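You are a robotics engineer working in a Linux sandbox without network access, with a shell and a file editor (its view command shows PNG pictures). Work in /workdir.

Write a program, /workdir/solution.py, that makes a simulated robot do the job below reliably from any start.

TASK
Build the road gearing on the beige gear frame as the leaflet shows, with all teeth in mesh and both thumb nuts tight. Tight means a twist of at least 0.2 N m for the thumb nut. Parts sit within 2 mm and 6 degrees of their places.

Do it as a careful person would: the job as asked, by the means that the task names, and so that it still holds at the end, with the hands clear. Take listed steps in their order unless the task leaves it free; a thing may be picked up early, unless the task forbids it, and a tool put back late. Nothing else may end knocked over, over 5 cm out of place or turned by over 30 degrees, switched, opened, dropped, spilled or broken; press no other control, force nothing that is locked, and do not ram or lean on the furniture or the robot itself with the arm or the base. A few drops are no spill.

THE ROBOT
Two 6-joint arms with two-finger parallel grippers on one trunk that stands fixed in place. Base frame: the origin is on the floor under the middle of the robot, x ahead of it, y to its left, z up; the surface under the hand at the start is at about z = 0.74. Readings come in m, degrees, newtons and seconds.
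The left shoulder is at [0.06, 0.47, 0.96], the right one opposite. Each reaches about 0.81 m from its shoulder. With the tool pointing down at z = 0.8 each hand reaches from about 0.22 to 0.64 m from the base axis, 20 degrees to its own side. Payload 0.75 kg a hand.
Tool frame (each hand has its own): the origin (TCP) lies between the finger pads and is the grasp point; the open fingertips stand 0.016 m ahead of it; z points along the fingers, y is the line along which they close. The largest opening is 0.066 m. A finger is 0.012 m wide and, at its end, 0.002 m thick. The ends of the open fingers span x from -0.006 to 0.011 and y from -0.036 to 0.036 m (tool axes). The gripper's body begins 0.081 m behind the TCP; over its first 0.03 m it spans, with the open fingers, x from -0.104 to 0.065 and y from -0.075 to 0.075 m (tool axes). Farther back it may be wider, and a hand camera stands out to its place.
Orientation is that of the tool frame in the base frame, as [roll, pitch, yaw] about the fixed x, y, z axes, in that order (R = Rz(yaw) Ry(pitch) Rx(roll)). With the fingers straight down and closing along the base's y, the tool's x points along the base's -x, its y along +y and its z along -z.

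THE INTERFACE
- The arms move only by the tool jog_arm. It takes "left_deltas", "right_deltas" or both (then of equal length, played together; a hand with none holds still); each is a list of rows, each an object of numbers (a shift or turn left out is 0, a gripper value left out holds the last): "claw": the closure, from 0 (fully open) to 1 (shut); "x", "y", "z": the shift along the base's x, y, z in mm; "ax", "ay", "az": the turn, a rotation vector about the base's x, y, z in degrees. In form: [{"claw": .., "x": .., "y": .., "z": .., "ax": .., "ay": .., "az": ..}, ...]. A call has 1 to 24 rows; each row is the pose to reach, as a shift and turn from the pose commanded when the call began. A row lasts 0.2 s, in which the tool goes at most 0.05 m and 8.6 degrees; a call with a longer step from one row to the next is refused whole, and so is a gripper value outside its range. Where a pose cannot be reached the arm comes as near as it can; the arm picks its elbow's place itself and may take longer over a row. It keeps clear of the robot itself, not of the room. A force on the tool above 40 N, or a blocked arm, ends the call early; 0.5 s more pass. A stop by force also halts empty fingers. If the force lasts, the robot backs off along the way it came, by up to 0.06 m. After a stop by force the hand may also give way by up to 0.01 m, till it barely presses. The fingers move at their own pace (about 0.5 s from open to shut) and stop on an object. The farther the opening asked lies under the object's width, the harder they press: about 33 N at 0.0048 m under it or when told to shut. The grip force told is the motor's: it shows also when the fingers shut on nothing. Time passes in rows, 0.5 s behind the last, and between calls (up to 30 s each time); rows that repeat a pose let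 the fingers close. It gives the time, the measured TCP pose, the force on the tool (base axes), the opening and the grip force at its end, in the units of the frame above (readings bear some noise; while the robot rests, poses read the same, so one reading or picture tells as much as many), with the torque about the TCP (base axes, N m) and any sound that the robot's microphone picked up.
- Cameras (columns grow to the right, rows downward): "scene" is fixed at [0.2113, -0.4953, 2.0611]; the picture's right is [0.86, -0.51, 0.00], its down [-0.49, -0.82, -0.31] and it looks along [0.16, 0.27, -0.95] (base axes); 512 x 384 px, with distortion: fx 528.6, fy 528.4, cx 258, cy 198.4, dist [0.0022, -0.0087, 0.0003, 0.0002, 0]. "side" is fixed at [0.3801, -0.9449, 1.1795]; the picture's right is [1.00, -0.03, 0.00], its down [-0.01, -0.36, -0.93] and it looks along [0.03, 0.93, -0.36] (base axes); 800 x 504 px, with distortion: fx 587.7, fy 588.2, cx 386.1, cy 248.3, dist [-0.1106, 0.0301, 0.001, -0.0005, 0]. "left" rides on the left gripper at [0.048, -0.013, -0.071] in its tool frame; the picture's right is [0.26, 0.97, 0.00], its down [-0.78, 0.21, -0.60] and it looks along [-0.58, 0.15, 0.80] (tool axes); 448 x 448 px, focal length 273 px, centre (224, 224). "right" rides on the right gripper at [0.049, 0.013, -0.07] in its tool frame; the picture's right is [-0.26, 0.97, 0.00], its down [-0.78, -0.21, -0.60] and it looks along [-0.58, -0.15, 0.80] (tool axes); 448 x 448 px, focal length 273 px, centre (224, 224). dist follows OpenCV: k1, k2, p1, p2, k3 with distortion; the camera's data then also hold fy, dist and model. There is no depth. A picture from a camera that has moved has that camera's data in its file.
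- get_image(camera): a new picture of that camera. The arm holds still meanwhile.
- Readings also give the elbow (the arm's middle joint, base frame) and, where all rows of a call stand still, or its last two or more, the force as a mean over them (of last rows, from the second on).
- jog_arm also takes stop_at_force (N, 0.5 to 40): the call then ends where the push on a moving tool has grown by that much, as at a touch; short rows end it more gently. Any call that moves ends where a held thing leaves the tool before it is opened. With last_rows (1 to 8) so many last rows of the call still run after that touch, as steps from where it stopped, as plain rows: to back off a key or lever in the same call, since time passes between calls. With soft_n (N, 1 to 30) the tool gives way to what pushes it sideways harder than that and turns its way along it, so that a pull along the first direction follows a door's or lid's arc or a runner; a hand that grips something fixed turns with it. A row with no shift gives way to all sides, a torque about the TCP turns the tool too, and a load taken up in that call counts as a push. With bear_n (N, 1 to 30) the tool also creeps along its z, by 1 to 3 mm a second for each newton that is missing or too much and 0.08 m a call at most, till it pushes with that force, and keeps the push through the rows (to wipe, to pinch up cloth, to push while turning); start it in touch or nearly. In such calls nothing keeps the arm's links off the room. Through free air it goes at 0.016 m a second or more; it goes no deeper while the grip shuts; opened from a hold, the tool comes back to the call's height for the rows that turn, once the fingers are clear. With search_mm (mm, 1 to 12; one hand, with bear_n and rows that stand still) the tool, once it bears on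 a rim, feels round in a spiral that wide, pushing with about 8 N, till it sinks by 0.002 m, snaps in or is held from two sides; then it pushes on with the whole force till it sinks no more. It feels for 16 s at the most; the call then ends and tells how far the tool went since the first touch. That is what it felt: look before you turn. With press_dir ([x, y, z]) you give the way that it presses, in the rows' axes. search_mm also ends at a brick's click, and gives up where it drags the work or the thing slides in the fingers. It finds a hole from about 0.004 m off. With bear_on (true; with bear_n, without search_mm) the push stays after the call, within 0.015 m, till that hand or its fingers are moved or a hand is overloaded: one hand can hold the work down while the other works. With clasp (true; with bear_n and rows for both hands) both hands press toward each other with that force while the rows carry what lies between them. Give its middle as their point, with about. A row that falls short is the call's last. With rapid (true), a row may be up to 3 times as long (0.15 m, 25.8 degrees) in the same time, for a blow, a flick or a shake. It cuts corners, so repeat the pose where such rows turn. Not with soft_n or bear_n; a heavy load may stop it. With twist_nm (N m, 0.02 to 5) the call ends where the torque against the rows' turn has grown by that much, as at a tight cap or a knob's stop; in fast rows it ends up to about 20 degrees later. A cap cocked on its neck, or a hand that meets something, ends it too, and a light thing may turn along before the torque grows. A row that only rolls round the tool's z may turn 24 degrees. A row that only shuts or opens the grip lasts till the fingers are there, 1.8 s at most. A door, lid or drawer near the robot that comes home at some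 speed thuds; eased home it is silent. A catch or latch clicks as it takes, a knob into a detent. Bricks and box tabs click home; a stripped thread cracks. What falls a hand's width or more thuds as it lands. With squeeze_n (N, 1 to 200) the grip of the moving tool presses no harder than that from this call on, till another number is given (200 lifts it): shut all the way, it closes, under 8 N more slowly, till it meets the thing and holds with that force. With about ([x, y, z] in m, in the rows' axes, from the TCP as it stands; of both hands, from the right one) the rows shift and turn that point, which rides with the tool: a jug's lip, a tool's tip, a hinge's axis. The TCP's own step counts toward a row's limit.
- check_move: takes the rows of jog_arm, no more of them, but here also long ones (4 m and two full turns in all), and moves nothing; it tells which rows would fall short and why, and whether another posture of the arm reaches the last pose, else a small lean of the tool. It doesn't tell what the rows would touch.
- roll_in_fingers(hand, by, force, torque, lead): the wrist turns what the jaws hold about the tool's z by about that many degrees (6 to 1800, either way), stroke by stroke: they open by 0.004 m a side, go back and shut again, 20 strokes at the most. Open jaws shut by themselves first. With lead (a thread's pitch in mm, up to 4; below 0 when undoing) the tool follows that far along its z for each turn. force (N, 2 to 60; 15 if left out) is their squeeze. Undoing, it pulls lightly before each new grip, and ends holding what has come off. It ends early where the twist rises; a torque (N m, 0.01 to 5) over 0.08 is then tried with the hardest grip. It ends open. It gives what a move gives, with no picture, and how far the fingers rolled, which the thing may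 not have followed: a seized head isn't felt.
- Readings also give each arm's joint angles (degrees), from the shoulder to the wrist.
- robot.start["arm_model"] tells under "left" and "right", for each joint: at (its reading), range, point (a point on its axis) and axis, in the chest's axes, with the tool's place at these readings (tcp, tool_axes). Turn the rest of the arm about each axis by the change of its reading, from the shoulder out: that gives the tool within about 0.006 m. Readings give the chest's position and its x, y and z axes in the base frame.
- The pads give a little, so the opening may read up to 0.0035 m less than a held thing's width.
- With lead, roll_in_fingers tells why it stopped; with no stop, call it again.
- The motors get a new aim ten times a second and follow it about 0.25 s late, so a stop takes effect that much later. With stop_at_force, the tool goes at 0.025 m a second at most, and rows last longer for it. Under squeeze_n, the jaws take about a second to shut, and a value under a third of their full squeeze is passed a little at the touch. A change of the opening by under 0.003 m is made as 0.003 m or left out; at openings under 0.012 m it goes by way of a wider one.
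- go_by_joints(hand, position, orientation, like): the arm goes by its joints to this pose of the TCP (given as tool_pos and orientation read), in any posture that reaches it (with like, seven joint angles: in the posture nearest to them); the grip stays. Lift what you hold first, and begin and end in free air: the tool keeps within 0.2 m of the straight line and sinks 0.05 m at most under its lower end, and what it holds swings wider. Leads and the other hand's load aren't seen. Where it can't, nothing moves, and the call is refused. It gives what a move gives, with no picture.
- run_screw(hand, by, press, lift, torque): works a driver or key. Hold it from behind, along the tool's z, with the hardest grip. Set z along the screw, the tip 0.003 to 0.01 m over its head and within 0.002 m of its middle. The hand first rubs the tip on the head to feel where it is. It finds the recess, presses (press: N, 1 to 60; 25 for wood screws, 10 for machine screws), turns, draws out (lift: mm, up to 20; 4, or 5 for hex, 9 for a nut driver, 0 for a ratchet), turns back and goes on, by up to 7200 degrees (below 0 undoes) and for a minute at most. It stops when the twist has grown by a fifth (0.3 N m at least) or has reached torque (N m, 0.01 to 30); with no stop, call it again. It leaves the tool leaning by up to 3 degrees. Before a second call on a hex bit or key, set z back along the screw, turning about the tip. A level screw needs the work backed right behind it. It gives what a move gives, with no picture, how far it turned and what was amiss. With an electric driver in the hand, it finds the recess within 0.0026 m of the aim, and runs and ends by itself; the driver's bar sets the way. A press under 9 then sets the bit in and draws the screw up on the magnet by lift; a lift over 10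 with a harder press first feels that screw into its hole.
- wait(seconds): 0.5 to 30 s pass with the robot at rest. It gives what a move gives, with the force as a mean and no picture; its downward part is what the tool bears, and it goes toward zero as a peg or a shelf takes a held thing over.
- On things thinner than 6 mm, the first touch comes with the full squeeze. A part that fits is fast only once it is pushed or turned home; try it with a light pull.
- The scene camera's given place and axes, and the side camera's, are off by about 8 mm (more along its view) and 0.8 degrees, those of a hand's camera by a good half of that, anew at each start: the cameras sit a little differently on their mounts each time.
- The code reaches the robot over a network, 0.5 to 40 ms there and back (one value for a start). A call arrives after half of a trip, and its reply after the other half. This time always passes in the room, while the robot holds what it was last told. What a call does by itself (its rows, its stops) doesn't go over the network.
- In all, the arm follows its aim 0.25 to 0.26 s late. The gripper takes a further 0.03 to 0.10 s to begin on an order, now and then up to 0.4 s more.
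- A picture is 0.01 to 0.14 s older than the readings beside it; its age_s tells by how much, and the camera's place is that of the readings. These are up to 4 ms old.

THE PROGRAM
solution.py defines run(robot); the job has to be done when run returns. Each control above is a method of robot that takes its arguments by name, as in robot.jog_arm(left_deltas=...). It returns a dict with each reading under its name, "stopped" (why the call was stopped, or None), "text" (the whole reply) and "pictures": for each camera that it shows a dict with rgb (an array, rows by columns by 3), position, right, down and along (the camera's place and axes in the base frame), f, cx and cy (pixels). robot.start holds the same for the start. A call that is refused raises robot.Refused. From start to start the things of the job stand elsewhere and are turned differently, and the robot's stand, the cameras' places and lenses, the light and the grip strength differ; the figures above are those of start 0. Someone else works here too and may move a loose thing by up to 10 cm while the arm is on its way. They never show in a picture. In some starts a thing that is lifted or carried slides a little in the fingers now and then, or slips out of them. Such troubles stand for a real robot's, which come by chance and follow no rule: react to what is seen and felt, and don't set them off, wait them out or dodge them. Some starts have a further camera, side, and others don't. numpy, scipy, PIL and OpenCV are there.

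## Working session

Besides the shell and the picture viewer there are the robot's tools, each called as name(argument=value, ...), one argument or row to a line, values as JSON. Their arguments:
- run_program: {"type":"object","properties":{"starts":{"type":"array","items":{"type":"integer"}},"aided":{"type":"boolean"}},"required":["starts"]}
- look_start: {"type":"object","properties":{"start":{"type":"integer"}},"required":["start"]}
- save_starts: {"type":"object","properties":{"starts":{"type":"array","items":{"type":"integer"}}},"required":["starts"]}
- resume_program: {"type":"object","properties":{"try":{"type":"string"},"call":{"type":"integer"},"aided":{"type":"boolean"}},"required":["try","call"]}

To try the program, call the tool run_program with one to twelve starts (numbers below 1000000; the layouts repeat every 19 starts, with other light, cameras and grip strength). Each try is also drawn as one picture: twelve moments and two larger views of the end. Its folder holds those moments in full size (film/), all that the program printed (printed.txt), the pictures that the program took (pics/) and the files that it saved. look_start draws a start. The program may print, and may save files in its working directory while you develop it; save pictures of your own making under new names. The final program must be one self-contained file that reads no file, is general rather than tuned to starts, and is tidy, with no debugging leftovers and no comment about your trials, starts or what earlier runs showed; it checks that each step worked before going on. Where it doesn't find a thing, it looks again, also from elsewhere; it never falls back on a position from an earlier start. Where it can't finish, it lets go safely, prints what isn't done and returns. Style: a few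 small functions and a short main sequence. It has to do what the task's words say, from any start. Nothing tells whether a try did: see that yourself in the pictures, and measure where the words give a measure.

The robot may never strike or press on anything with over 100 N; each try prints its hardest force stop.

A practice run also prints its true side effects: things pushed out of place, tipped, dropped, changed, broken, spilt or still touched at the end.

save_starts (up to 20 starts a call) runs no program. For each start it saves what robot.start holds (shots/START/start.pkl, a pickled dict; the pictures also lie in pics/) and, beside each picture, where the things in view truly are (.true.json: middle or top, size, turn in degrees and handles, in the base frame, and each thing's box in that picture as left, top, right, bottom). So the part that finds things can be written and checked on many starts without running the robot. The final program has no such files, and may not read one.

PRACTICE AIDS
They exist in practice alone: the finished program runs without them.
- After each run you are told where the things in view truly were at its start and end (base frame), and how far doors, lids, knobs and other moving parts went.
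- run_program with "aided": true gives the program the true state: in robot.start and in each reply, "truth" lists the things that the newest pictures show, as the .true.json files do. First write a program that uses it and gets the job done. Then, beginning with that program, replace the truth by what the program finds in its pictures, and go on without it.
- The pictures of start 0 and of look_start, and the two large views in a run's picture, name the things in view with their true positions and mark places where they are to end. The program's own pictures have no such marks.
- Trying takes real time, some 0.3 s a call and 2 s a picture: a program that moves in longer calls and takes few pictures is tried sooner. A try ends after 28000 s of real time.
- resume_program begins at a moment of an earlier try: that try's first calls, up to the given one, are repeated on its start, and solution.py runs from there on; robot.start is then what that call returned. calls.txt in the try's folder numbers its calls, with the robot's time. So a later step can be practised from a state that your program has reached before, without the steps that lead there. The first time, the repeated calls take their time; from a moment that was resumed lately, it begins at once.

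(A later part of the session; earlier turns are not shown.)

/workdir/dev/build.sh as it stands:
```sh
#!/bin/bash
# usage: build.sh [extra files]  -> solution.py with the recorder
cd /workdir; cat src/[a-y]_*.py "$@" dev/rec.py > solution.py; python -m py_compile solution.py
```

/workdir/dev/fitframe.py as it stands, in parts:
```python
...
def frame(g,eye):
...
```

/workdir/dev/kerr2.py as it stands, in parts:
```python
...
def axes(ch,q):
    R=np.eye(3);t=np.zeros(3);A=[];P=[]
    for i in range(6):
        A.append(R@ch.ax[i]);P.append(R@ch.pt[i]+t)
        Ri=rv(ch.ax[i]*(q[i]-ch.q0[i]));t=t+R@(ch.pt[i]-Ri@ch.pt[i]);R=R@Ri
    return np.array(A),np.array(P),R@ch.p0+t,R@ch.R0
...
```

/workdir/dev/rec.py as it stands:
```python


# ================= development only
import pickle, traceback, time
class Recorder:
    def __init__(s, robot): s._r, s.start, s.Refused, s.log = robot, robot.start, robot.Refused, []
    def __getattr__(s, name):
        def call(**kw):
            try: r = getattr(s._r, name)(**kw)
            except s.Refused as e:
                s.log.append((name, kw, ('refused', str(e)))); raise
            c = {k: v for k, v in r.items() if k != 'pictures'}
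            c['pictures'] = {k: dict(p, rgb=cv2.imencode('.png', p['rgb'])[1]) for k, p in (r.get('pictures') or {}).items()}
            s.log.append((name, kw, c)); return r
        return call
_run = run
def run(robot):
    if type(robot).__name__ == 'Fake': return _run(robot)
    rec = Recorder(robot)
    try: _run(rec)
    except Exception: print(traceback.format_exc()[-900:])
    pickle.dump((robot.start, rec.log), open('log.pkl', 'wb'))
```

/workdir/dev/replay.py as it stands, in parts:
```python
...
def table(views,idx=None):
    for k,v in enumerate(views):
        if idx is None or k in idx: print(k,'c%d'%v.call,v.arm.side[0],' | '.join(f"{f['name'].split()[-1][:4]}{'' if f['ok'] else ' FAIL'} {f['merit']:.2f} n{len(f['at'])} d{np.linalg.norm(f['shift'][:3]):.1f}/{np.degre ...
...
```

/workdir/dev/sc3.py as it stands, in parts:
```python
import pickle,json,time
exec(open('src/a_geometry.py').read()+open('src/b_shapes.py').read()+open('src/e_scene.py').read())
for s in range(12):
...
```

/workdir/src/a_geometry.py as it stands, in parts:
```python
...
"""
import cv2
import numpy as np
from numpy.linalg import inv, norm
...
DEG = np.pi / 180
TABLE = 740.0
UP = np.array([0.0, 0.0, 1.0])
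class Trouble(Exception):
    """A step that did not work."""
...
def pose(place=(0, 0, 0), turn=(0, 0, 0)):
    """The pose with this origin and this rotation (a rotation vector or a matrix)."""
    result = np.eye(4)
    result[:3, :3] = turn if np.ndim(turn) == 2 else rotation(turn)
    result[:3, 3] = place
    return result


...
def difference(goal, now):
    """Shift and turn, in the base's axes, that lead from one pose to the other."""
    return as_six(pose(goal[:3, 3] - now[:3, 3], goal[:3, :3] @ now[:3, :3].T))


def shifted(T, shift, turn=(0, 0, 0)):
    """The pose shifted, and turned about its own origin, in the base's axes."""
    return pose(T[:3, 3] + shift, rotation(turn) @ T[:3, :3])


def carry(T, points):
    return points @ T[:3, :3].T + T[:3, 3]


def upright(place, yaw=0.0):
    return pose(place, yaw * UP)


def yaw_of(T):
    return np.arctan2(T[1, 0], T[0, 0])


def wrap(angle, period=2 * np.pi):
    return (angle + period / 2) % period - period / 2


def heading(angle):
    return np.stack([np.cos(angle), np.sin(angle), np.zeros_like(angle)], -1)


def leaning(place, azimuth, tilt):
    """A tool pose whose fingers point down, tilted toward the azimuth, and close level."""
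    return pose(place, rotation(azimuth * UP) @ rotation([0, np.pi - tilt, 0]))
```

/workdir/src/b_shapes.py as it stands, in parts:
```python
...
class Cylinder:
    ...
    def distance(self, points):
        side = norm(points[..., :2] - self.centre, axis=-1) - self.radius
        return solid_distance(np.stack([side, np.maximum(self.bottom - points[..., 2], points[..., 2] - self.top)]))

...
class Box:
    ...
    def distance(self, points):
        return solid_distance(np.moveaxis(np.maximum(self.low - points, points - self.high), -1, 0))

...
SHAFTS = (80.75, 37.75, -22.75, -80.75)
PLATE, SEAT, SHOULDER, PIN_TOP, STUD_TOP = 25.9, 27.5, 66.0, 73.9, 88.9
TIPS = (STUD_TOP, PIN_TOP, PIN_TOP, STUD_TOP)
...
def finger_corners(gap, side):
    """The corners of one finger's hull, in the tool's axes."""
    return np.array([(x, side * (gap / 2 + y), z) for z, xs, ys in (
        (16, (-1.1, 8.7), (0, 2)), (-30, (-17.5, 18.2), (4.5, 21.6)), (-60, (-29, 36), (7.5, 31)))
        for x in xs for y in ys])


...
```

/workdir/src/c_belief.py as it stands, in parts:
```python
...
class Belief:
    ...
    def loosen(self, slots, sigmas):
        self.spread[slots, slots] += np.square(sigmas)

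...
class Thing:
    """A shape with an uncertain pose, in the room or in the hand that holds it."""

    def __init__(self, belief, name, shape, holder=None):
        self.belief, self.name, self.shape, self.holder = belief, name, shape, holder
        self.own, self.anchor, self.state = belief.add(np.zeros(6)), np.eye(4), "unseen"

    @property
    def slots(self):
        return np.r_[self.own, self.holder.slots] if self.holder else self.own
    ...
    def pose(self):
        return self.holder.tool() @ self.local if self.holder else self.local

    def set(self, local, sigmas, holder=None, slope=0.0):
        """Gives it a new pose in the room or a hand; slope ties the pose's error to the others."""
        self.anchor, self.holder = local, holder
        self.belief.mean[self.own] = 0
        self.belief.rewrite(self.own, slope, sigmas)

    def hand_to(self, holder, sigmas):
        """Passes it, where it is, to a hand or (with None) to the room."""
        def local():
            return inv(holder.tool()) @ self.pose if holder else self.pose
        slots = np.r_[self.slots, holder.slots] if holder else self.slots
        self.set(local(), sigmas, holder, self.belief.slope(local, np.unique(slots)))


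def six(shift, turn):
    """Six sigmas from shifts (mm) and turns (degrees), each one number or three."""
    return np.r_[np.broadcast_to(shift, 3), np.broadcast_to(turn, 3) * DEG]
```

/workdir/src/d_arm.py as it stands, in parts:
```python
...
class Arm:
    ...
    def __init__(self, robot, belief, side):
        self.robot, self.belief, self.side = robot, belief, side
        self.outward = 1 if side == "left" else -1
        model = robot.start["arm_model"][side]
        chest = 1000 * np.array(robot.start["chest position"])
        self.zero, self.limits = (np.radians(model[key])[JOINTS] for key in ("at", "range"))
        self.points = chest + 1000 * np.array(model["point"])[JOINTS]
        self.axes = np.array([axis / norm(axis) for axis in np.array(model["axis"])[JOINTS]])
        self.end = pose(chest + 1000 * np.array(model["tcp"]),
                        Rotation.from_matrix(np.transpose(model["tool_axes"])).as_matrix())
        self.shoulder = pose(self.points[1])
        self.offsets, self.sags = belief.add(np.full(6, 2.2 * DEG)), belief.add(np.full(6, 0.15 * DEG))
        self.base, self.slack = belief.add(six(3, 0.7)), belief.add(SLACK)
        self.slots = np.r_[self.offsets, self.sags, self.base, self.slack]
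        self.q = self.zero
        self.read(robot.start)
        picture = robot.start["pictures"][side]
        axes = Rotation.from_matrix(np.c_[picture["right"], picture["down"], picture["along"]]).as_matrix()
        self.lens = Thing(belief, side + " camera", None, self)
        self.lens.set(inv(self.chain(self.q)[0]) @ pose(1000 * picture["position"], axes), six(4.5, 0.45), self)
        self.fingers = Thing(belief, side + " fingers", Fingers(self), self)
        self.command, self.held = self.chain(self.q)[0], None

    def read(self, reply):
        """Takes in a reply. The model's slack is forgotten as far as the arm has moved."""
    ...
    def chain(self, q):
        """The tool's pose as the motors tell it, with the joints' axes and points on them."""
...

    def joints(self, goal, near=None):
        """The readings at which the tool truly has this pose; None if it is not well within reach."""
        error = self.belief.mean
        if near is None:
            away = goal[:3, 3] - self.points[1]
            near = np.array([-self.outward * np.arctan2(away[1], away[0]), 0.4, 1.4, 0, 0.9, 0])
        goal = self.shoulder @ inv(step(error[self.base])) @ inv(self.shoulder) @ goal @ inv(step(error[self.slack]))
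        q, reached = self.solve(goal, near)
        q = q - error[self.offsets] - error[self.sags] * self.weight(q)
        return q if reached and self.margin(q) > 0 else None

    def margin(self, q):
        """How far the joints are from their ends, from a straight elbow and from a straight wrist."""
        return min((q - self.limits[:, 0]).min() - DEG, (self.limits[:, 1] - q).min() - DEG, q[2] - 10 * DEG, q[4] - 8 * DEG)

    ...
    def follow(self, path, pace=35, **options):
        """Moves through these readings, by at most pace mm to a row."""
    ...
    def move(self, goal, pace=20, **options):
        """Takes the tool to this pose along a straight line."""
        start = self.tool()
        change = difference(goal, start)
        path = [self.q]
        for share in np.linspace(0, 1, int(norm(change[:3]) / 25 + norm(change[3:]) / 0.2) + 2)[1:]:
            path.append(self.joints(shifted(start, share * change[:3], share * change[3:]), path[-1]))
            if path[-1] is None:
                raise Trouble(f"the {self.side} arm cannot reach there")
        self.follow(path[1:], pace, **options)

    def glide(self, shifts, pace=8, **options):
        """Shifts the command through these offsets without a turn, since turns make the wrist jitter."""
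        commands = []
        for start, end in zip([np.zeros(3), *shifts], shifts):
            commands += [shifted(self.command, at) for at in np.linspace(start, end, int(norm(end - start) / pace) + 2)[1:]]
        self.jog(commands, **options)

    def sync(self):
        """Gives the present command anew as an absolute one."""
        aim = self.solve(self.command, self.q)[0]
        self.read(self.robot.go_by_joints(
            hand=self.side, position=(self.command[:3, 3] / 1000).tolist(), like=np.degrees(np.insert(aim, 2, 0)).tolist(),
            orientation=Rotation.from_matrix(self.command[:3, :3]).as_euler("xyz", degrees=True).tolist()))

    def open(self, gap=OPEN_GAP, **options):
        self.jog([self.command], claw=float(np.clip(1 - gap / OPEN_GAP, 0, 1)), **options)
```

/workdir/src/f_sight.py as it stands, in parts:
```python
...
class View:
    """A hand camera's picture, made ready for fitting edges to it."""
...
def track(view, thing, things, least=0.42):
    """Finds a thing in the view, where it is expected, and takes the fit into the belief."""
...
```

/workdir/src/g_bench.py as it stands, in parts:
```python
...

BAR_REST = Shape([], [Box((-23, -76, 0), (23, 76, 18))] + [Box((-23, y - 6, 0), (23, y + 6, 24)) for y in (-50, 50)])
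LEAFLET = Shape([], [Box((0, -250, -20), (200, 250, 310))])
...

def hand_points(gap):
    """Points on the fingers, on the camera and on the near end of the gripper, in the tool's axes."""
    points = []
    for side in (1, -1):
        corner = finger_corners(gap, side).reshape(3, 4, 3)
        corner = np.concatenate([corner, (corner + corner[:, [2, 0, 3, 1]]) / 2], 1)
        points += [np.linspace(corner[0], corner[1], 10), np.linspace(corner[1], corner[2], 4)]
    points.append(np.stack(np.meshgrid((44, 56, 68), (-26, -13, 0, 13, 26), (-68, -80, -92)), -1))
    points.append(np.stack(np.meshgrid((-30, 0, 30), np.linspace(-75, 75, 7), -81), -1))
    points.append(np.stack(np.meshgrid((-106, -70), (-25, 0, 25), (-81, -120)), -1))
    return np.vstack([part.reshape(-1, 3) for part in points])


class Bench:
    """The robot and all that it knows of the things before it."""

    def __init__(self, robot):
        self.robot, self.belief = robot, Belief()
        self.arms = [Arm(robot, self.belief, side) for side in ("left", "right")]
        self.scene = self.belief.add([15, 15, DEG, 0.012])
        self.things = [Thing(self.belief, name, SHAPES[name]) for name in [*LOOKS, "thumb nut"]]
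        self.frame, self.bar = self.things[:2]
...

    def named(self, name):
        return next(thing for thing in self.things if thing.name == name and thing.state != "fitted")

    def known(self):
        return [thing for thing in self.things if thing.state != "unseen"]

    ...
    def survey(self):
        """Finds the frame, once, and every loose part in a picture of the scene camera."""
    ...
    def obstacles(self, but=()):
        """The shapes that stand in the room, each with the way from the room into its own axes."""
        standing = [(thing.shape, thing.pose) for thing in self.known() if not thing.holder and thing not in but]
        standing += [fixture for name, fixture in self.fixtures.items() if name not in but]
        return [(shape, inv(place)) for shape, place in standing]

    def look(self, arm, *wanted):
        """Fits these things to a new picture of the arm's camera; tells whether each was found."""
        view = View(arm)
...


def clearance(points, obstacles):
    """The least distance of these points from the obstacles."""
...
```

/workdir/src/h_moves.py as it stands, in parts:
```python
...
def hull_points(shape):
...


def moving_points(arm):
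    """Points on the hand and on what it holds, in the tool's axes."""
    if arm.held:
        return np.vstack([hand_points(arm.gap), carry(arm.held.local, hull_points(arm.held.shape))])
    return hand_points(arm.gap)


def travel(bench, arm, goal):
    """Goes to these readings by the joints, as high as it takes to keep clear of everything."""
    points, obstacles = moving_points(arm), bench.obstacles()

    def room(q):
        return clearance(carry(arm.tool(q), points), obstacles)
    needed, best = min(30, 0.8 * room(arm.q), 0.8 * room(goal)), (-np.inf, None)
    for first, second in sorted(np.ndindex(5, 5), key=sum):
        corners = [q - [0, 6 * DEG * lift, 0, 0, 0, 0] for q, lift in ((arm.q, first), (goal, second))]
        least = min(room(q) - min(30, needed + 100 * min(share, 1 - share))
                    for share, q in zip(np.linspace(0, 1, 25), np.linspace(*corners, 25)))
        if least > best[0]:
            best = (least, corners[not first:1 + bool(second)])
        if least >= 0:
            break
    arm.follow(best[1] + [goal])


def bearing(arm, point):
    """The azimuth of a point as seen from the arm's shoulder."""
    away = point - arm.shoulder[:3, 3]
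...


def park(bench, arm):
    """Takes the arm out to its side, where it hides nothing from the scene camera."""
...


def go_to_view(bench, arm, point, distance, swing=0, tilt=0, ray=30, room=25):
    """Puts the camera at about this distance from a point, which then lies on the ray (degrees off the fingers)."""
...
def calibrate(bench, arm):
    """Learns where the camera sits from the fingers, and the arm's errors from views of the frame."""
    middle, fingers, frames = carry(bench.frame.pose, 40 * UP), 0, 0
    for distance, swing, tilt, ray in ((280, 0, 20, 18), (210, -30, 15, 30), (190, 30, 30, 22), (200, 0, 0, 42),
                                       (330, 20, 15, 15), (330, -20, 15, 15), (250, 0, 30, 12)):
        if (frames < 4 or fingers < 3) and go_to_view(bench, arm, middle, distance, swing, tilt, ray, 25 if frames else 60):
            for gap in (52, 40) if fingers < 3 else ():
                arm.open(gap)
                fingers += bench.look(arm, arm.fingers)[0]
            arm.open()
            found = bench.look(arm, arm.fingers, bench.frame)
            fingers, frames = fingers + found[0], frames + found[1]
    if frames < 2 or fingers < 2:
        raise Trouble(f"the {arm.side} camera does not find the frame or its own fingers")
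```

View /workdir/v/a.png

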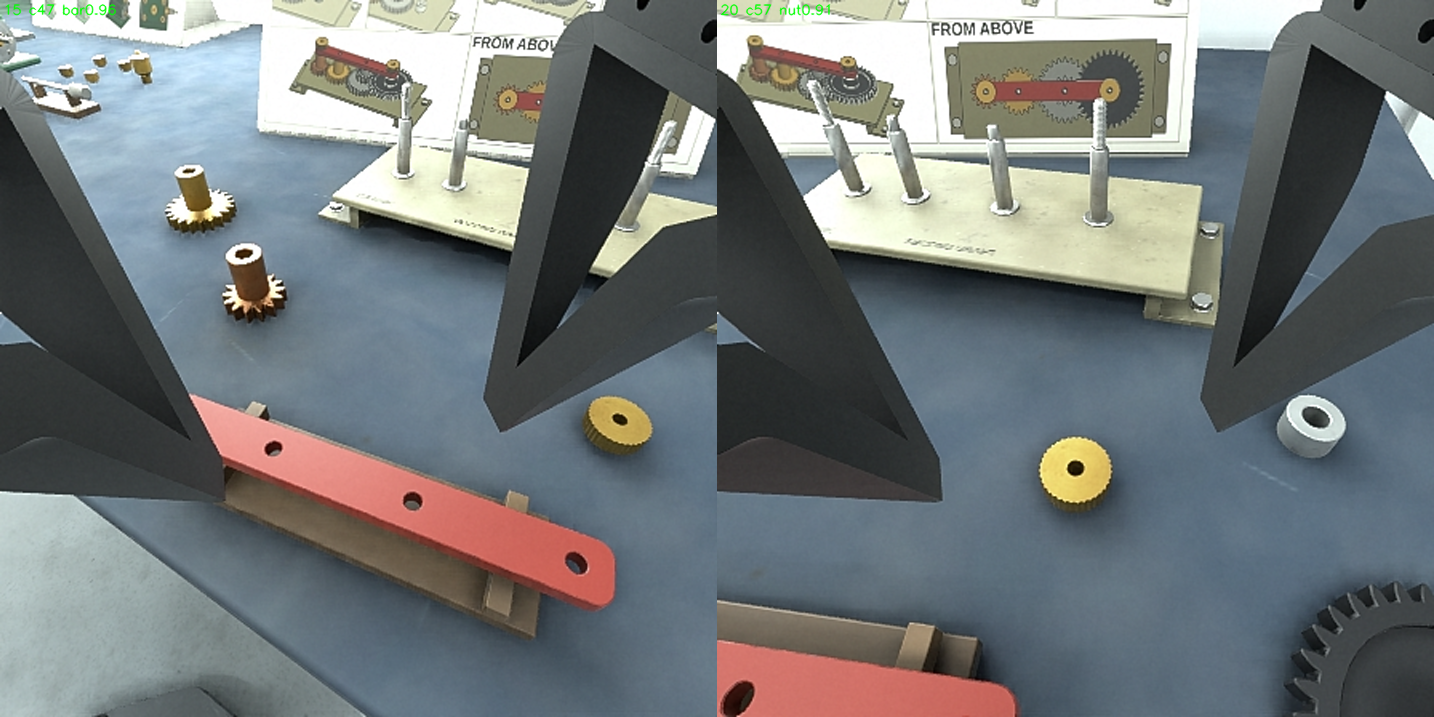

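```bash
cd /workdir; python - <<'EOF'
s=open('src/d_arm.py').read()
s=s.replace('''    def glide(self''','''    def settle(self, goal, within=0.9, tries=5):
        """Comes down to this pose from above and aside, so that each joint turns one way, till it is that near."""
        aside, bias = 26 * UP + 11 * heading(bearing(self, goal[:3, 3]) + np.pi / 2), np.zeros(3)
        for _ in range(tries):
            self.follow([self.reach(shifted(goal, aside)), self.reach(shifted(goal, bias))], 9)
            miss = goal[:3, 3] - self.tool()[:3, 3]
            if norm(miss * (1, 1, 0.4)) < within:
                break
            bias += 0.5 * miss

    def glide(self''')
s=s.replace('''            path.append(self.joints(shifted(start, share * change[:3], share * change[3:]), path[-1]))
            if path[-1] is None:
                raise Trouble(f"the {self.side} arm cannot reach there")
''','''            path.append(self.reach(shifted(start, share * change[:3], share * change[3:]), path[-1]))
''')
s=s.replace('''    def margin(self''','''    def reach(self, goal, near=None):
        """The readings for a pose that has to be reached."""
        q = self.joints(goal, near)
        if q is None:
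            raise Trouble(f"the {self.side} arm cannot reach where it has to")
        return q

    def margin(self''')
open('src/d_arm.py','w').write(s)
s=open('src/b_shapes.py').read()
s=s.replace("25.9, 27.5, 66.0","25.9, 28.0, 66.0")
open('src/b_shapes.py','w').write(s)
s=open('src/g_bench.py').read()
s=s.replace("[Box((-23, -76, 0), (23, 76, 18))] + [Box((-23, y - 6, 0), (23, y + 6, 24)) for y in (-50, 50)]","[Box((-23, -76, 0), (23, 76, 5))] + [Box((-23, y - 6, 0), (23, y + 6, 18)) for y in (-58, 58)]")
a=s.index("def hand_points"); b=s.index("class Bench")
s=s[:a]+'''def finger_points(gap):
    """Points on the fingers, in the tool's axes."""
    points = []
    for side in (1, -1):
        corner = finger_corners(gap, side).reshape(3, 4, 3)
        corner = np.concatenate([corner, (corner + corner[:, [2, 0, 3, 1]]) / 2], 1)
        points += [*np.linspace(corner[0], corner[1], 10), *np.linspace(corner[1], corner[2], 4)]
    return np.vstack(points)


# Points on the camera, on the near end of the gripper and on its motor, in the tool's axes.
HAND_POINTS = np.vstack([np.stack(np.meshgrid(*block), -1).reshape(-1, 3) for block in (
    ((44, 56, 68), (-26, -13, 0, 13, 26), (-68, -80, -92)),
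    ((-30, 0, 30), np.linspace(-75, 75, 7), -81),
    ((-106, -70), (-25, 0, 25), (-81, -120)))])


'''+s[b:]
open('src/g_bench.py','w').write(s)
s=open('src/h_moves.py').read()
s=s.replace('''    if arm.held:
        return np.vstack([hand_points(arm.gap), carry(arm.held.local, hull_points(arm.held.shape))])
    return hand_points(arm.gap)''','''    held = [carry(arm.held.local, hull_points(arm.held.shape))] if arm.held else []
    return np.vstack([finger_points(arm.gap), HAND_POINTS, *held])''')
s=s.replace('''        travel(bench, arm, goal)


def go_to''','''        travel(bench, arm, goal)
        arm.sync()


def go_to''')
open('src/h_moves.py','w').write(s)
EOF
cat > src/i_grips.py <<'EOF'
# ---------------------------------------------------------------- choosing a grip

# The width that the fingers close on, and how far above the part's underside the fingertips end.
GRIPS = {"crank pinion": (20.8, 18), "idler gear": (20.8, 18), "double gear": (18.5, 26.5), "shaft spacer": (21.9, 3.5),
         "final wheel": (25.6, 11.5), "bridge bar": (21.9, -4), "thumb nut": (26.5, 3.5)}
TILTS = np.array([0, 8, 16, 22, 27, 32, 36, 40]) * DEG
SWINGS = np.arange(-90, 91, 15) * DEG


def holding(thing, place, azimuth, tilt):
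    """The tool's pose that grips the part when the middle of its underside is at this place."""
    pad = 3.8 + 6 * np.sin(tilt)
    height = GRIPS[thing.name][1] + (8.7 - pad) * np.sin(tilt)
    return leaning(place + height * UP, azimuth, tilt) @ pose((-pad, 0, -16))


def effort(arm, tool, gap, obstacles, rise):
    """How awkward it is to bring the hand straight down to this pose; infinite if it cannot be done."""
    low = arm.joints(tool)
    high = None if low is None else arm.joints(shifted(tool, rise * UP), low)
    if high is None:
        return np.inf
    cost = sum(3 * np.exp(-arm.margin(q) / (4 * DEG)) + 3 * np.exp((15 * DEG - q[2]) / (12 * DEG)) for q in (low, high))
    for points, spare in ((finger_points(gap), 0), (HAND_POINTS, 6)):
        points = carry(tool, points)
        for shape, into in obstacles:
            local = carry(into, points)
            cost += 4 * np.exp((spare - min(solid.distance(local).min() for solid in shape.solids)) / 2.5)
    return cost + 0.1 * (low[3] ** 2 + low[5] ** 2)


def easiest(bench, arm, thing, place, tilt, spare, rise, azimuths=None):
    """The least effort with which the arm can hold the part at this place, and the azimuth for it."""
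    obstacles, gap = bench.obstacles([thing]), GRIPS[thing.name][0] + spare
    azimuths = bearing(arm, place) + SWINGS if azimuths is None else azimuths
    return min((effort(arm, holding(thing, place, azimuth, tilt), gap, obstacles, rise), azimuth) for azimuth in azimuths)


# ---------------------------------------------------------------- picking up

def grasp(arm, thing):
    """Shuts the fingers on a part and takes it over."""
    arm.open(0)
    if abs(arm.gap + 1 - GRIPS[thing.name][0]) > 2.5:
        raise Trouble(f"the fingers did not get hold of the {thing.name}")
    thing.hand_to(arm, six((1.2, 1.2, 0.5), 1.5))
    thing.anchor[1, 3] = 0
    arm.held = thing


def pick(bench, arm, thing, azimuth, tilt, along=0.0):
    """Takes a lying part up, gripping it this far along its own y axis."""
    def grip(rise):
        return shifted(holding(thing, carry(thing.pose, np.array([0, along, 0])), azimuth, tilt), rise * UP)
    travel(bench, arm, arm.reach(grip(65)))
    arm.open(GRIPS[thing.name][0] + 18)
    for rise in (30, 0):
        if not bench.look(arm, thing)[0]:
            raise Trouble(f"the {thing.name} is no longer where it was")
        arm.move(grip(rise), 10)
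    if norm(difference(grip(0), arm.tool())[:3]) > 2:
        arm.move(grip(0))
    bench.look(arm, thing)
    grasp(arm, thing)
    bench.look(arm, thing)
    arm.move(shifted(arm.tool(), 45 * UP), 12)


EOF
cat > dev/common.py <<'EOF'


np.set_printoptions(precision=1, suppress=True, linewidth=200)
def truth(arm, thing):
    p = thing.pose[:3, 3]
    c = [t for t in arm.reply.get('truth') or [] if t['name'] == thing.name]
    if not c: return ''
    t = min(c, key=lambda t: norm(1000 * np.array(t['centre']) - p))
    return 'T %d,%d,%d y%d t%d' % (*(1000 * np.array(t['centre'][:2])).round(), round(1000 * t['foot_top_z'][0]) - 740, t['yaw'], t['tilt'])
def say(tag, arm, thing, ref):
    d = difference(thing.pose, ref) / six(1, 1); r = arm.reply
    print(f'{tag:6s}', '%.1f,%.1f,%.1f r%.1f,%.1f' % tuple(d[:5]), 'F%.0f,%.0f,%.0f' % tuple(r[arm.side + '_contact_force']), 'M%.2f' % r[arm.side + '_torque'][2], 'g%.1f' % arm.gap, truth(arm, thing),
          *[l for l in r['text'].split('\n') if not l.startswith(('left', 'right', 'chest', 'clock'))])
def seat(bench, k, z, yaw=0.0): return upright(carry(bench.frame.pose, np.array([0, SHAFTS[k], z])), yaw)
EOF
cat > dev/x7.py <<'EOF'
def run(robot):
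    bench = Bench(robot)
    for arm in bench.arms: park(bench, arm)
    bench.survey()
    arm = bench.arms[1]
    calibrate(bench, arm)
    nut = min(bench.things[-2:], key=lambda t: norm(t.pose[:2, 3] - (450, -250))); k = 3
    p = nut.pose[:3, 3]; stud = seat(bench, k, STUD_TOP)[:3, 3]
    go_to_view(bench, arm, p + 10 * UP, 170, 0, 10, 22); bench.look(arm, nut)
    opts = [(easiest(bench, arm, nut, p, t, 18, 65), easiest(bench, arm, nut, stud, t, 10, 40), t) for t in TILTS]
    print([('%.1f %.1f' % (a[0], b[0])) for a, b, t in opts])
    tilt = 22 * DEG; a1 = easiest(bench, arm, nut, p, tilt, 18, 65)[1]; a2 = bearing(arm, stud) + 35 * DEG
    pick(bench, arm, nut, a1, tilt)
    yaw = [yaw_of(nut.pose) + a2 - a1]
    def tool(z): return seat(bench, k, z, yaw[0]) @ inv(nut.local)
    def tell(tag): say(tag, arm, nut, seat(bench, k, STUD_TOP, yaw[0]))
    travel(bench, arm, arm.reach(tool(STUD_TOP + 30)))
    bench.belief.loosen(nut.own, six(1, 2)); bench.look(arm, bench.frame, nut)
    arm.move(tool(STUD_TOP + 8)); bench.look(arm, bench.frame, nut)
    arm.settle(tool(STUD_TOP + 3), 0.7); bench.look(arm, bench.frame, nut); tell('hover')
    for i in range(4):
        arm.glide([-2.5 * UP], 1.5); bench.look(arm, bench.frame, nut); tell('down')
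    for stroke in range(5):
        for i in range(2):
            z = nut.pose[2, 3] - TABLE; yaw[0] -= 35 * DEG
            arm.move(tool(z - 2.5), 12); tell('turn')
        arm.move(arm.tool()); T = tool(nut.pose[2, 3] - TABLE); nut.hand_to(None, six(0.5, 1)); arm.held = None; arm.open(38); tell('open')
        p = seat(bench, k, nut.pose[2, 3] - TABLE)[:3, 3]
        arm.move(holding(nut, p, a2 - 35 * DEG, tilt)); arm.move(holding(nut, p, a2, tilt)); bench.look(arm, bench.frame, nut); tell('back')
        grasp(arm, nut); yaw[0] = yaw_of(nut.pose); bench.look(arm, nut)
    arm.open(40); tell('end'); arm.move(shifted(arm.tool(), 40 * UP)); bench.look(arm, bench.frame)
EOF
dev/build.sh dev/common.py dev/x7.py
```

```text
(no output)
```

run_program(
  starts=[0],
  aided=true,
)

```text
start 0: the program ran to its end; ended at 159 s after 100 calls; force stops 0; side effects: none; picture: runs/017_start0/film.png
truly, at the start (base frame, m): crank pinion middle [0.449, -0.031, 0.759], turned -155.0 degrees; idler gear middle [0.514, 0.079, 0.759], turned -172.0 degrees; double gear middle [0.394, 0.151, 0.759], turned 166.0 degrees; shaft spacer middle [0.5, -0.332, 0.747], turned 101.0 degrees; final wheel middle [0.401, -0.364, 0.752], turned -38.0 degrees; bridge bar middle [0.364, -0.158, 0.762], turned -82.0 degrees; thumb nut middle [0.644, -0.405, 0.747], turned -86.0 degrees; thumb nut middle [0.455, -0.244, 0.747], turned 88.0 degrees; bar rest middle [0.364, -0.158, 0.749], turned -82.0 degrees
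truly, at the end (base frame, m): crank pinion middle [0.449, -0.031, 0.759], turned -155.0 degrees; idler gear middle [0.514, 0.079, 0.759], turned -172.0 degrees; double gear middle [0.394, 0.151, 0.759], turned 166.0 degrees; shaft spacer middle [0.5, -0.332, 0.747], turned 101.0 degrees; final wheel middle [0.401, -0.364, 0.752], turned -38.0 degrees; bridge bar middle [0.364, -0.158, 0.762], turned -82.0 degrees; thumb nut middle [0.644, -0.405, 0.747], turned -86.0 degrees; thumb nut middle [0.606, -0.218, 0.827], turned 99.0 degrees; leaflet middle [0.81, -0.035, 0.873], turned -78.0 degrees; bar rest middle [0.364, -0.158, 0.749], turned -82.0 degrees
['1.0 inf', '1.0 1.3', '1.0 0.2', '1.2 0.1', '1.3 0.1', '1.4 0.1', '1.5 0.1', '1.6 0.2']
hover  0.1,0.3,3.3 r0.2,-0.2 F1,1,1 M0.03 g25.5 T 606,-219,93 y90 t1
down   -0.2,-0.2,0.9 r0.2,-0.2 F1,0,2 M0.02 g25.5 T 605,-220,91 y90 t1
down   0.1,-0.1,-1.5 r0.3,-0.1 F-1,0,2 M-0.03 g25.5 T 605,-220,88 y90 t1
down   0.9,0.4,-2.3 r0.4,-0.3 F1,0,2 M0.01 g25.5 T 606,-219,87 y90 t1
down   0.8,0.5,-5.1 r0.4,-0.3 F1,1,1 M-0.01 g25.5 T 606,-219,85 y90 t1
turn   0.2,0.2,-7.1 r0.3,0.0 F4,1,-1 M0.04 g25.5 T 606,-219,82 y55 t0
turn   0.6,0.5,-8.3 r0.2,-0.2 F-4,-4,0 M0.06 g25.5 T 606,-218,81 y20 t0
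open   0.5,0.5,-8.4 r0.2,-0.2 F2,1,-1 M-0.06 g37.4 T 606,-218,81 y20 t0
back   0.7,0.9,-8.6 r0.5,-0.5 F-5,-2,0 M0.00 g37.4 T 606,-218,81 y20 t0
turn   0.6,0.8,-8.7 r0.0,-0.1 F2,0,0 M0.07 g25.7 T 606,-218,81 y-15 t0
turn   0.7,1.0,-8.6 r0.1,-0.2 F-5,-3,1 M0.08 g25.7 T 606,-218,81 y-50 t0
open   0.5,1.1,-8.5 r0.0,-0.0 F-1,-1,-0 M0.03 g37.7 T 606,-218,81 y-50 t0
back   0.7,0.8,-9.0 r0.5,-0.7 F-5,-2,0 M-0.04 g37.7 T 606,-218,81 y-50 t0
turn   0.5,0.8,-9.1 r0.2,-0.1 F3,2,1 M0.06 g25.5 T 606,-218,81 y-84 t0
turn   0.7,0.9,-8.8 r0.1,-0.3 F-5,-3,0 M0.05 g25.5 T 606,-218,80 y-119 t0
open   0.5,0.9,-8.9 r0.1,-0.2 F-2,-1,-0 M-0.01 g37.4 T 606,-218,81 y-120 t0
back   0.5,0.8,-9.1 r0.7,-0.4 F-3,-0,0 M-0.02 g37.4 T 606,-218,81 y-120 t0
turn   0.3,0.5,-9.1 r0.1,-0.1 F2,0,4 M0.06 g25.7 T 606,-218,80 y-154 t0
turn   0.6,1.1,-9.2 r-0.0,-0.2 F-6,-4,2 M0.07 g25.7 T 606,-218,80 y170 t0
open   0.5,1.0,-9.2 r0.0,-0.1 F3,1,0 M0.00 g37.8 T 606,-218,80 y170 t0
back   0.6,0.8,-9.3 r0.5,-0.5 F-6,-2,1 M-0.04 g37.8 T 606,-218,80 y170 t0
turn   0.5,0.7,-9.6 r0.0,-0.2 F3,1,3 M0.06 g25.4 T 606,-218,80 y135 t0
turn   0.7,0.7,-9.6 r0.0,-0.1 F-6,-2,2 M0.06 g25.4 T 606,-218,80 y99 t0
open   0.7,0.7,-9.7 r0.0,-0.0 F3,3,-0 M0.04 g38.4 T 606,-218,80 y99 t0
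back   0.6,0.8,-9.6 r0.7,-0.7 F-4,-2,0 M-0.02 g38.4 T 606,-218,80 y99 t0
end    0.6,-0.2,-10.1 r0.2,-0.8 F-5,-2,1 M0.02 g39.6 T 606,-218,80 y99 t0
```

```bash
cd /workdir; python - <<'EOF'
s=open('src/c_belief.py').read()
s=s.replace('"""A shape with an uncertain pose, in the room or in the hand that holds it."""','"""A shape with an uncertain pose: in the room, in a hand or on another thing."""')
s=s.replace("self.holder.tool() @ self.local","self.holder.pose @ self.local").replace("inv(holder.tool()) @ self.pose","inv(holder.pose) @ self.pose")
s=s.replace("in the room or a hand; slope","in the room or on a holder; slope").replace("to a hand or (with None)","to a holder or (with None)")
open('src/c_belief.py','w').write(s)
s=open('src/d_arm.py').read()
s=s.replace('''    def joints(self''','''    pose = property(tool)

    def joints(self''')
open('src/d_arm.py','w').write(s)
s=open('src/g_bench.py').read()
s=s.replace("if not thing.holder and thing not in but]","if thing.state != \"held\" and thing not in but]")
s=s.replace('''    def named(self, name):
        return next(thing for thing in self.things if thing.name == name and thing.state != "fitted")
''','''    def named(self, name, state):
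        return [thing for thing in self.things if (thing.name, thing.state) == (name, state)]
''')
open('src/g_bench.py','w').write(s)
s=open('src/a_geometry.py').read()
s=s.replace("import cv2\n","from collections import namedtuple\n\nimport cv2\n")
open('src/a_geometry.py','w').write(s)
s=open('src/d_arm.py').read()
s=s.replace("self.command, self.held = self.chain(self.q)[0], None","self.command, self.held, self.calibrated = self.chain(self.q)[0], None, False")
open('src/d_arm.py','w').write(s)
s=open('src/h_moves.py').read()
s=s.replace('''its own fingers")
''','''its own fingers")
    arm.calibrated = True
''')
open('src/h_moves.py','w').write(s)
EOF
cat > src/i_grips.py <<'EOF'
# ---------------------------------------------------------------- choosing a grip

# The width that the fingers close on, and how far above the part's underside the fingertips end.
GRIPS = {"crank pinion": (20.8, 18), "idler gear": (20.8, 18), "double gear": (18.5, 26.5), "shaft spacer": (21.9, 3.5),
         "final wheel": (25.6, 11.5), "bridge bar": (21.9, -4), "thumb nut": (26.5, 3.5)}
TILTS = np.array([0, 8, 16, 22, 27, 32, 36, 40]) * DEG
SWINGS = np.arange(-90, 91, 15) * DEG
# The arm and tilt to carry a part with, where on it to grip, and the hand's azimuth at both ends.
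Plan = namedtuple("Plan", "effort arm tilt along taking putting")


def holding(thing, place, azimuth, tilt):
    """The tool's pose that grips the part above this point of its underside."""
    pad = 3.8 + 6 * np.sin(tilt)
    height = GRIPS[thing.name][1] + (8.7 - pad) * np.sin(tilt)
    return leaning(place + height * UP, azimuth, tilt) @ pose((-pad, 0, -16))


def effort(arm, tool, gap, obstacles, rise):
    """How awkward it is to bring the hand straight down to this pose; infinite if it cannot be done."""
    low = arm.joints(tool)
    high = None if low is None else arm.joints(shifted(tool, rise * UP), low)
    if high is None:
        return np.inf
    cost = sum(3 * np.exp(-arm.margin(q) / (4 * DEG)) + 3 * np.exp((15 * DEG - q[2]) / (12 * DEG)) for q in (low, high))
    for points, spare in ((finger_points(gap), 0), (HAND_POINTS, 6)):
        points = carry(tool, points)
        cost += sum(4 * np.exp((spare - clearance(points, [obstacle])) / 2.5) for obstacle in obstacles)
    return cost + 0.1 * (low[3] ** 2 + low[5] ** 2)


def easiest(arm, thing, place, tilt, azimuths, spare, rise, obstacles):
    """The least effort with which the arm can hold the part at this place, and the azimuth for it."""
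    gap = GRIPS[thing.name][0] + spare
    return min((effort(arm, holding(thing, place, azimuth, tilt), gap, obstacles, rise), azimuth) for azimuth in azimuths)


def plan_carry(bench, thing, goal, rise):
    """The easiest way to take a lying part to this pose; for a round part the pose's turn is free."""
    obstacles, plans = bench.obstacles([thing]), []
    if thing is bench.bar:
        holds = [(along, side) for along in (-36, -24, -12, 0, 12, 24, 36) for side in (-np.pi / 2, np.pi / 2)]
    else:
        holds = [(0, None)]
    for arm, tilt, (along, side) in product(bench.arms, TILTS, holds):
        ends = []
        for end, spare, height in ((thing.pose, 18, 65), (goal, 11, rise)):
            place = carry(end, np.array([0, along, 0]))
            azimuths = bearing(arm, place) + SWINGS if side is None else [yaw_of(end) + side]
            ends.append(easiest(arm, thing, place, tilt, azimuths, spare, height, obstacles))
            if ends[-1][0] == np.inf:
                break
        else:
            cost = ends[0][0] + ends[1][0] + (along / 25) ** 2 + 2 * (tilt - 15 * DEG) ** 2
            plans.append(Plan(cost, arm, tilt, along, ends[0][1], ends[1][1]))
    return min(plans, key=lambda plan: plan.effort, default=Plan(np.inf, *[None] * 5))


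def free_spot(bench, thing):
    """A pose on bare table that both arms reach."""
    obstacles, hull = bench.obstacles([thing, "table", "stand"]), hull_points(thing.shape)[::2] * (1, 1, 0)
    spots = [upright((x, y, TABLE)) for x in range(300, 460, 15) for y in range(-150, 160, 15)]
    return max(spots, key=lambda spot: min(clearance(carry(spot, hull), obstacles), 45)
               - 0.15 * norm(spot[:2, 3] - (350, 0)))


EOF
sed -i 's/^from collections import namedtuple$/from collections import namedtuple\nfrom itertools import product/' src/a_geometry.py
cat > src/j_handling.py <<'EOF'
# ---------------------------------------------------------------- picking up and letting go

def inspect(bench, arm, thing):
    """Looks at a lying part from near by, from another side if need be."""
    for distance, swing in ((170, 0), (220, 30), (260, -30)):
        if go_to_view(bench, arm, thing.pose[:3, 3] + 10 * UP, distance, swing, 10, 22) and bench.look(arm, thing)[0]:
            return
    raise Trouble(f"the {thing.name} is not where the scene camera showed it")


def grasp(arm, thing, **options):
    """Shuts the fingers on a part, which comes to lie midway between them."""
    arm.open(0, **options)
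    if abs(arm.gap + 1 - GRIPS[thing.name][0]) > 2.5:
        raise Trouble(f"the fingers did not get hold of the {thing.name}")
    thing.hand_to(arm, six((1.2, 1.2, 0.5), 1.5))
    arm.held, thing.state = thing, "held"


def pick(bench, thing, plan):
    """Takes a lying part up."""
    def grip(rise):
        place = carry(thing.pose, np.array([0, plan.along, 0])) + rise * UP
        across = wrap(yaw_of(thing.pose) + np.pi / 2 - plan.taking, np.pi) if thing is bench.bar else 0
        return holding(thing, place, plan.taking + across, plan.tilt)
    arm = plan.arm
    travel(bench, arm, arm.reach(grip(65)))
    arm.open(GRIPS[thing.name][0] + 18)
    for rise in (30, 0):
        if not bench.look(arm, thing)[0]:
            raise Trouble(f"the {thing.name} is no longer where it was")
        arm.move(grip(rise), 10)
    if not bench.look(arm, thing)[0]:
        raise Trouble(f"the {thing.name} is no longer where it was")
    if norm(difference(grip(0), arm.pose)[:3]) > 2:
        arm.move(grip(0))
    grasp(arm, thing)
    bench.look(arm, thing)
    arm.move(shifted(arm.pose, 45 * UP), 12)


def check_held(bench, arm, slide, *others):
    """Measures anew how the part sits in the fingers, in which it may have slid, and fits these others too."""
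    thing, view = arm.held, View(arm)
    if abs(arm.gap + 1 - GRIPS[thing.name][0]) > 2.5:
        raise Trouble(f"the {thing.name} has left the fingers")
    for wider in (1, 4):
        bench.belief.loosen(thing.own, wider * six(slide, 2 * slide))
        if track(view, thing, bench.known()):
            return [track(view, other, bench.known()) for other in others]
    raise Trouble(f"the {thing.name} is not to be seen in the fingers")


def lower(arm, goal, push=13):
    """Takes the held part down until it stays this far behind the hand's aim; goal gives the pose for a height."""
    aim = height(arm.held)
    while height(arm.held) - aim < push - 2:
        aim = max(min(aim, height(arm.held)) - 5, height(arm.held) - push)
        arm.move(goal(aim), 4)


def height(thing):
    return thing.pose[2, 3] - TABLE


def let_go(arm, holder, state):
    """Stops pushing, opens the fingers a little and leaves the part to its new holder."""
    thing = arm.held
    arm.move(arm.pose)
    thing.hand_to(holder, six((0.5, 0.5, 0.7), (1.5, 1.5, 2)))
    arm.held, thing.state = None, state
    arm.open(GRIPS[thing.name][0] + 11)


def turn_for(arm, azimuth):
    """The held part's turn at which the hand has this azimuth."""
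    return yaw_of(arm.held.pose) + wrap(azimuth - yaw_of(arm.pose) - np.pi)


def put_down(bench, arm, spot, yaw):
    """Sets the held part on the table."""
    def goal(z):
        return upright(spot[:3, 3] + z * UP, yaw) @ inv(arm.held.local)
    travel(bench, arm, arm.reach(goal(45)))
    check_held(bench, arm, 1.5)
    arm.move(goal(6), 10)
    lower(arm, goal, 7)
    let_go(arm, None, "lying")
    arm.move(shifted(arm.pose, 55 * UP), 12)


EOF
cat > src/k_fitting.py <<'EOF'
# ---------------------------------------------------------------- putting parts on the frame

# Where along the row of shafts a part goes, how high it comes to rest, the height of the tip that
# it has to pass, and the gear that it meshes with: its name, its teeth, the part's, their top.
Seat = namedtuple("Seat", "name y z tip mate", defaults=[None])
THREAD_TOP = 81.0
SEATS = (Seat("crank pinion", SHAFTS[0], SEAT, TIPS[0]),
         Seat("idler gear", SHAFTS[1], SEAT, TIPS[1], ("crank pinion", 14, 20, SEAT + 9.6)),
         Seat("double gear", SHAFTS[2], SEAT, TIPS[2], ("idler gear", 20, 28, SEAT + 9.6)),
         Seat("shaft spacer", SHAFTS[3], SEAT, TIPS[3]),
         Seat("final wheel", SHAFTS[3], SEAT + 14, TIPS[3], ("double gear", 12, 34, SEAT + 24.5)),
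         Seat("bridge bar", 0.0, SHOULDER, STUD_TOP),
         Seat("thumb nut", SHAFTS[0], THREAD_TOP, STUD_TOP),
         Seat("thumb nut", SHAFTS[3], THREAD_TOP, STUD_TOP))


def over(bench, seat, z, yaw=0.0):
    """The upright pose at this height on a seat's axis."""
    return upright(carry(bench.frame.pose, np.array([0, seat.y, z])), yaw)


def fitting_turn(bench, seat, yaw):
    """The turn nearest to this one at which the part fits: its holes over the pins, its teeth between its mate's."""
    row = yaw_of(bench.frame.pose)
    if seat.name == "bridge bar":
        return row
    if not seat.mate:
        return yaw
    name, theirs, ours, _ = seat.mate
    mate = bench.named(name, "fitted")[0]
    return yaw + wrap(theirs * (row - np.pi / 2 - yaw_of(mate.pose)) + ours * (row + np.pi / 2 - yaw) - np.pi) / ours


def put_on(bench, arm, seat, yaw):
    """Slides the held part down to its seat. Where it catches it is lifted and tried a little differently."""
    thing, aside, twist = arm.held, np.zeros(3), 0.0
    guides = [bench.frame] + (bench.named(seat.mate[0], "fitted") if seat.mate else [])

    def goal(z):
        return shifted(over(bench, seat, z, fitting_turn(bench, seat, yaw) + twist), aside) @ inv(thing.local)
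    travel(bench, arm, arm.reach(goal(seat.tip + 30)))
    check_held(bench, arm, 1.5, *guides)
    for attempt in range(1, 13):
        if height(thing) > seat.tip - 4:
            arm.move(goal(seat.tip + 10), 10)
            check_held(bench, arm, 0.5, *guides)
            for _ in range(3):
                arm.settle(goal(seat.tip + 3))
                check_held(bench, arm, 0.3, *guides)
                if norm(difference(goal(0), arm.pose)[:2]) < 1.1:
                    break
        else:
            arm.move(goal(height(thing) + 3), 4)
        lower(arm, goal)
        check_held(bench, arm, 0.7, bench.frame)
        if height(thing) < seat.z + 2:
            return
        if seat.mate and abs(height(thing) - seat.mate[3]) < 2.5:
            twist += (-1) ** attempt * attempt / seat.mate[2]
        else:
            aside = min(attempt, 4) * 0.4 * heading(2.4 * attempt)
    raise Trouble(f"the {thing.name} does not go down to its seat")


def leave_on(bench, arm, seat):
    """Lets go of a part on its seat, draws the hand up and checks that the part sits there."""
    thing = arm.held
    let_go(arm, bench.frame, "fitted")
    arm.move(shifted(arm.pose, max(STUD_TOP + 15 - seat.z - GRIPS[seat.name][1], 30) * UP), 10)
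    bench.look(arm, bench.frame, thing)


EOF
cat > src/l_nuts.py <<'EOF'
# ---------------------------------------------------------------- the thumb nuts

def plan_strokes(bench, arm, nut, seat):
    """The tilt that leaves the hand the widest swing about the stud, and the azimuths that bound the swing."""
    obstacles, best = bench.obstacles([nut]), (-np.inf,)
    place = over(bench, seat, PIN_TOP)[:3, 3]
    azimuths = bearing(arm, place) + np.arange(-75, 76, 7.5) * DEG
    for tilt in TILTS:
        easy = [effort(arm, holding(nut, place, azimuth, tilt), GRIPS[nut.name][0] + 11, obstacles, 12) < 3 for azimuth in azimuths]
        for first, last in np.ndindex(len(easy), len(easy)):
            if first < last and all(easy[first:last + 1]):
                best = max(best, (azimuths[last] - azimuths[first] - tilt, tilt, azimuths[last], azimuths[first]))
    if len(best) == 1:
        raise Trouble("the hand has no room to turn the thumb nut")
    return best[1:]


def swing(arm, nut, place, tilt, start, end, pace, **options):
    """Turns the hand about the upright line through this place, from one azimuth to another."""
    path = [arm.q]
    for azimuth in np.linspace(start, end, int(abs(end - start) / (10 * DEG)) + 2)[1:]:
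        path.append(arm.reach(holding(nut, place, azimuth, tilt), path[-1]))
    arm.follow(path[1:], pace, **options)


EOF
cat > dev/x8.py <<'EOF'
def azimuth_of(arm): return yaw_of(arm.pose) + np.pi
def run(robot):
    bench = Bench(robot)
    for arm in bench.arms: park(bench, arm)
    for seat in SEATS[5:7]:
        for arm in bench.arms: park(bench, arm)
        bench.survey()
        goal = over(bench, seat, seat.z, yaw_of(bench.frame.pose))
        plan, thing = min(((plan_carry(bench, t, goal, seat.tip + 30 - seat.z), t) for t in bench.named(seat.name, 'lying')), key=lambda x: x[0].effort)
        arm = plan.arm; print(seat.name, arm.side, '%.1f' % plan.effort, plan.along, np.degrees([plan.tilt, plan.taking, plan.putting]))
        if not arm.calibrated: calibrate(bench, arm)
        inspect(bench, arm, thing); pick(bench, thing, plan)
        put_on(bench, arm, seat, turn_for(arm, plan.putting)); say('seated', arm, thing, over(bench, seat, seat.z))
        if seat.name != 'thumb nut': leave_on(bench, arm, seat); say('left', arm, thing, over(bench, seat, seat.z))
    nut = thing
    let_go(arm, bench.frame, 'fitted'); arm.move(shifted(arm.pose, 25 * UP))
    tilt, start, end = plan_strokes(bench, arm, nut, seat); print(np.degrees([tilt, start, end]))
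    place = lambda dz=0: over(bench, seat, height(nut) + dz)[:3, 3]
    travel(bench, arm, arm.reach(holding(nut, place(25), start, tilt))); arm.move(holding(nut, place(), start, tilt), 10)
    hard = 0
    for stroke in range(40):
        arm.open(0)
        n = 1 if height(nut) > PIN_TOP + 1.0 else 6
        for a, b in zip(np.linspace(start, end, n + 1), np.linspace(start, end, n + 1)[1:]):
            swing(arm, nut, place(-1), tilt, a, b, 30)
            M = arm.reply[arm.side + '_torque'][2]
            if M > 0.17 or b == end: say('s%d' % stroke, arm, nut, over(bench, seat, PIN_TOP))
            hard += M > 0.3
            if hard >= 4: break
        arm.move(arm.pose); arm.open(37.5)
        if hard >= 4: break
        swing(arm, nut, place(), tilt, end, start, 40)
        bench.belief.loosen(nut.own, six((0.05, 0.05, 0.5), 0.1)); bench.look(arm, bench.frame, nut)
    arm.move(shifted(arm.pose, 40 * UP)); say('end', arm, nut, over(bench, seat, PIN_TOP))
EOF
sed -i '/^def seat/d' dev/common.py; dev/build.sh dev/common.py dev/x8.py
```

```text
(no output)
```

run_program(
  starts=[0],
  aided=true,
)

```text
start 0: the program ran to its end; ended at 93 s after 64 calls; force stops 0; side effects: none; picture: runs/018_start0/film.png
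truly, at the start (base frame, m): crank pinion middle [0.449, -0.031, 0.759], turned -155.0 degrees; idler gear middle [0.514, 0.079, 0.759], turned -172.0 degrees; double gear middle [0.394, 0.151, 0.759], turned 166.0 degrees; shaft spacer middle [0.5, -0.332, 0.747], turned 101.0 degrees; final wheel middle [0.401, -0.364, 0.752], turned -38.0 degrees; bridge bar middle [0.364, -0.158, 0.762], turned -82.0 degrees; thumb nut middle [0.644, -0.405, 0.747], turned -86.0 degrees; thumb nut middle [0.455, -0.244, 0.747], turned 88.0 degrees; bar rest middle [0.364, -0.158, 0.749], turned -82.0 degrees
truly, at the end (base frame, m): crank pinion middle [0.449, -0.031, 0.759], turned -155.0 degrees; idler gear middle [0.514, 0.079, 0.759], turned -172.0 degrees; double gear middle [0.394, 0.151, 0.759], turned 166.0 degrees; shaft spacer middle [0.5, -0.332, 0.747], turned 101.0 degrees; final wheel middle [0.401, -0.364, 0.752], turned -38.0 degrees; bridge bar middle [0.607, -0.137, 0.811], turned -90.0 degrees; thumb nut middle [0.579, -0.41, 0.747], turned -91.0 degrees; thumb nut middle [0.455, -0.244, 0.747], turned 88.0 degrees; bar rest middle [0.364, -0.158, 0.749], turned -82.0 degrees; leaflet middle [0.81, -0.035, 0.873], turned -78.0 degrees
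bridge bar right 2.8 -12 [40. 98. 90.]
seated 0.5,1.1,1.1 r0.0,0.5 F-6,-6,13 M0.05 g21.7 T 606,-137,67 y-90 t1
left   0.5,1.1,1.1 r-0.1,0.3 F0,-0,-3 M-0.04 g32.8 T 607,-137,67 y-90 t0
thumb nut right 2.1 0 [36.  36.8 37.5]
Traceback (most recent call last):
  File "solution.py", line 1231, in run
    try: _run(rec)
         ~~~~^^^^^
  File "solution.py", line 1189, in run
    inspect(bench, arm, thing); pick(bench, thing, plan)
                                ~~~~^^^^^^^^^^^^^^^^^^^^
  File "solution.py", line 1007, in pick
    raise Trouble(f"the {thing.name} is no longer where it was")
<run_path>.Trouble: the thumb nut is no longer where it was
```

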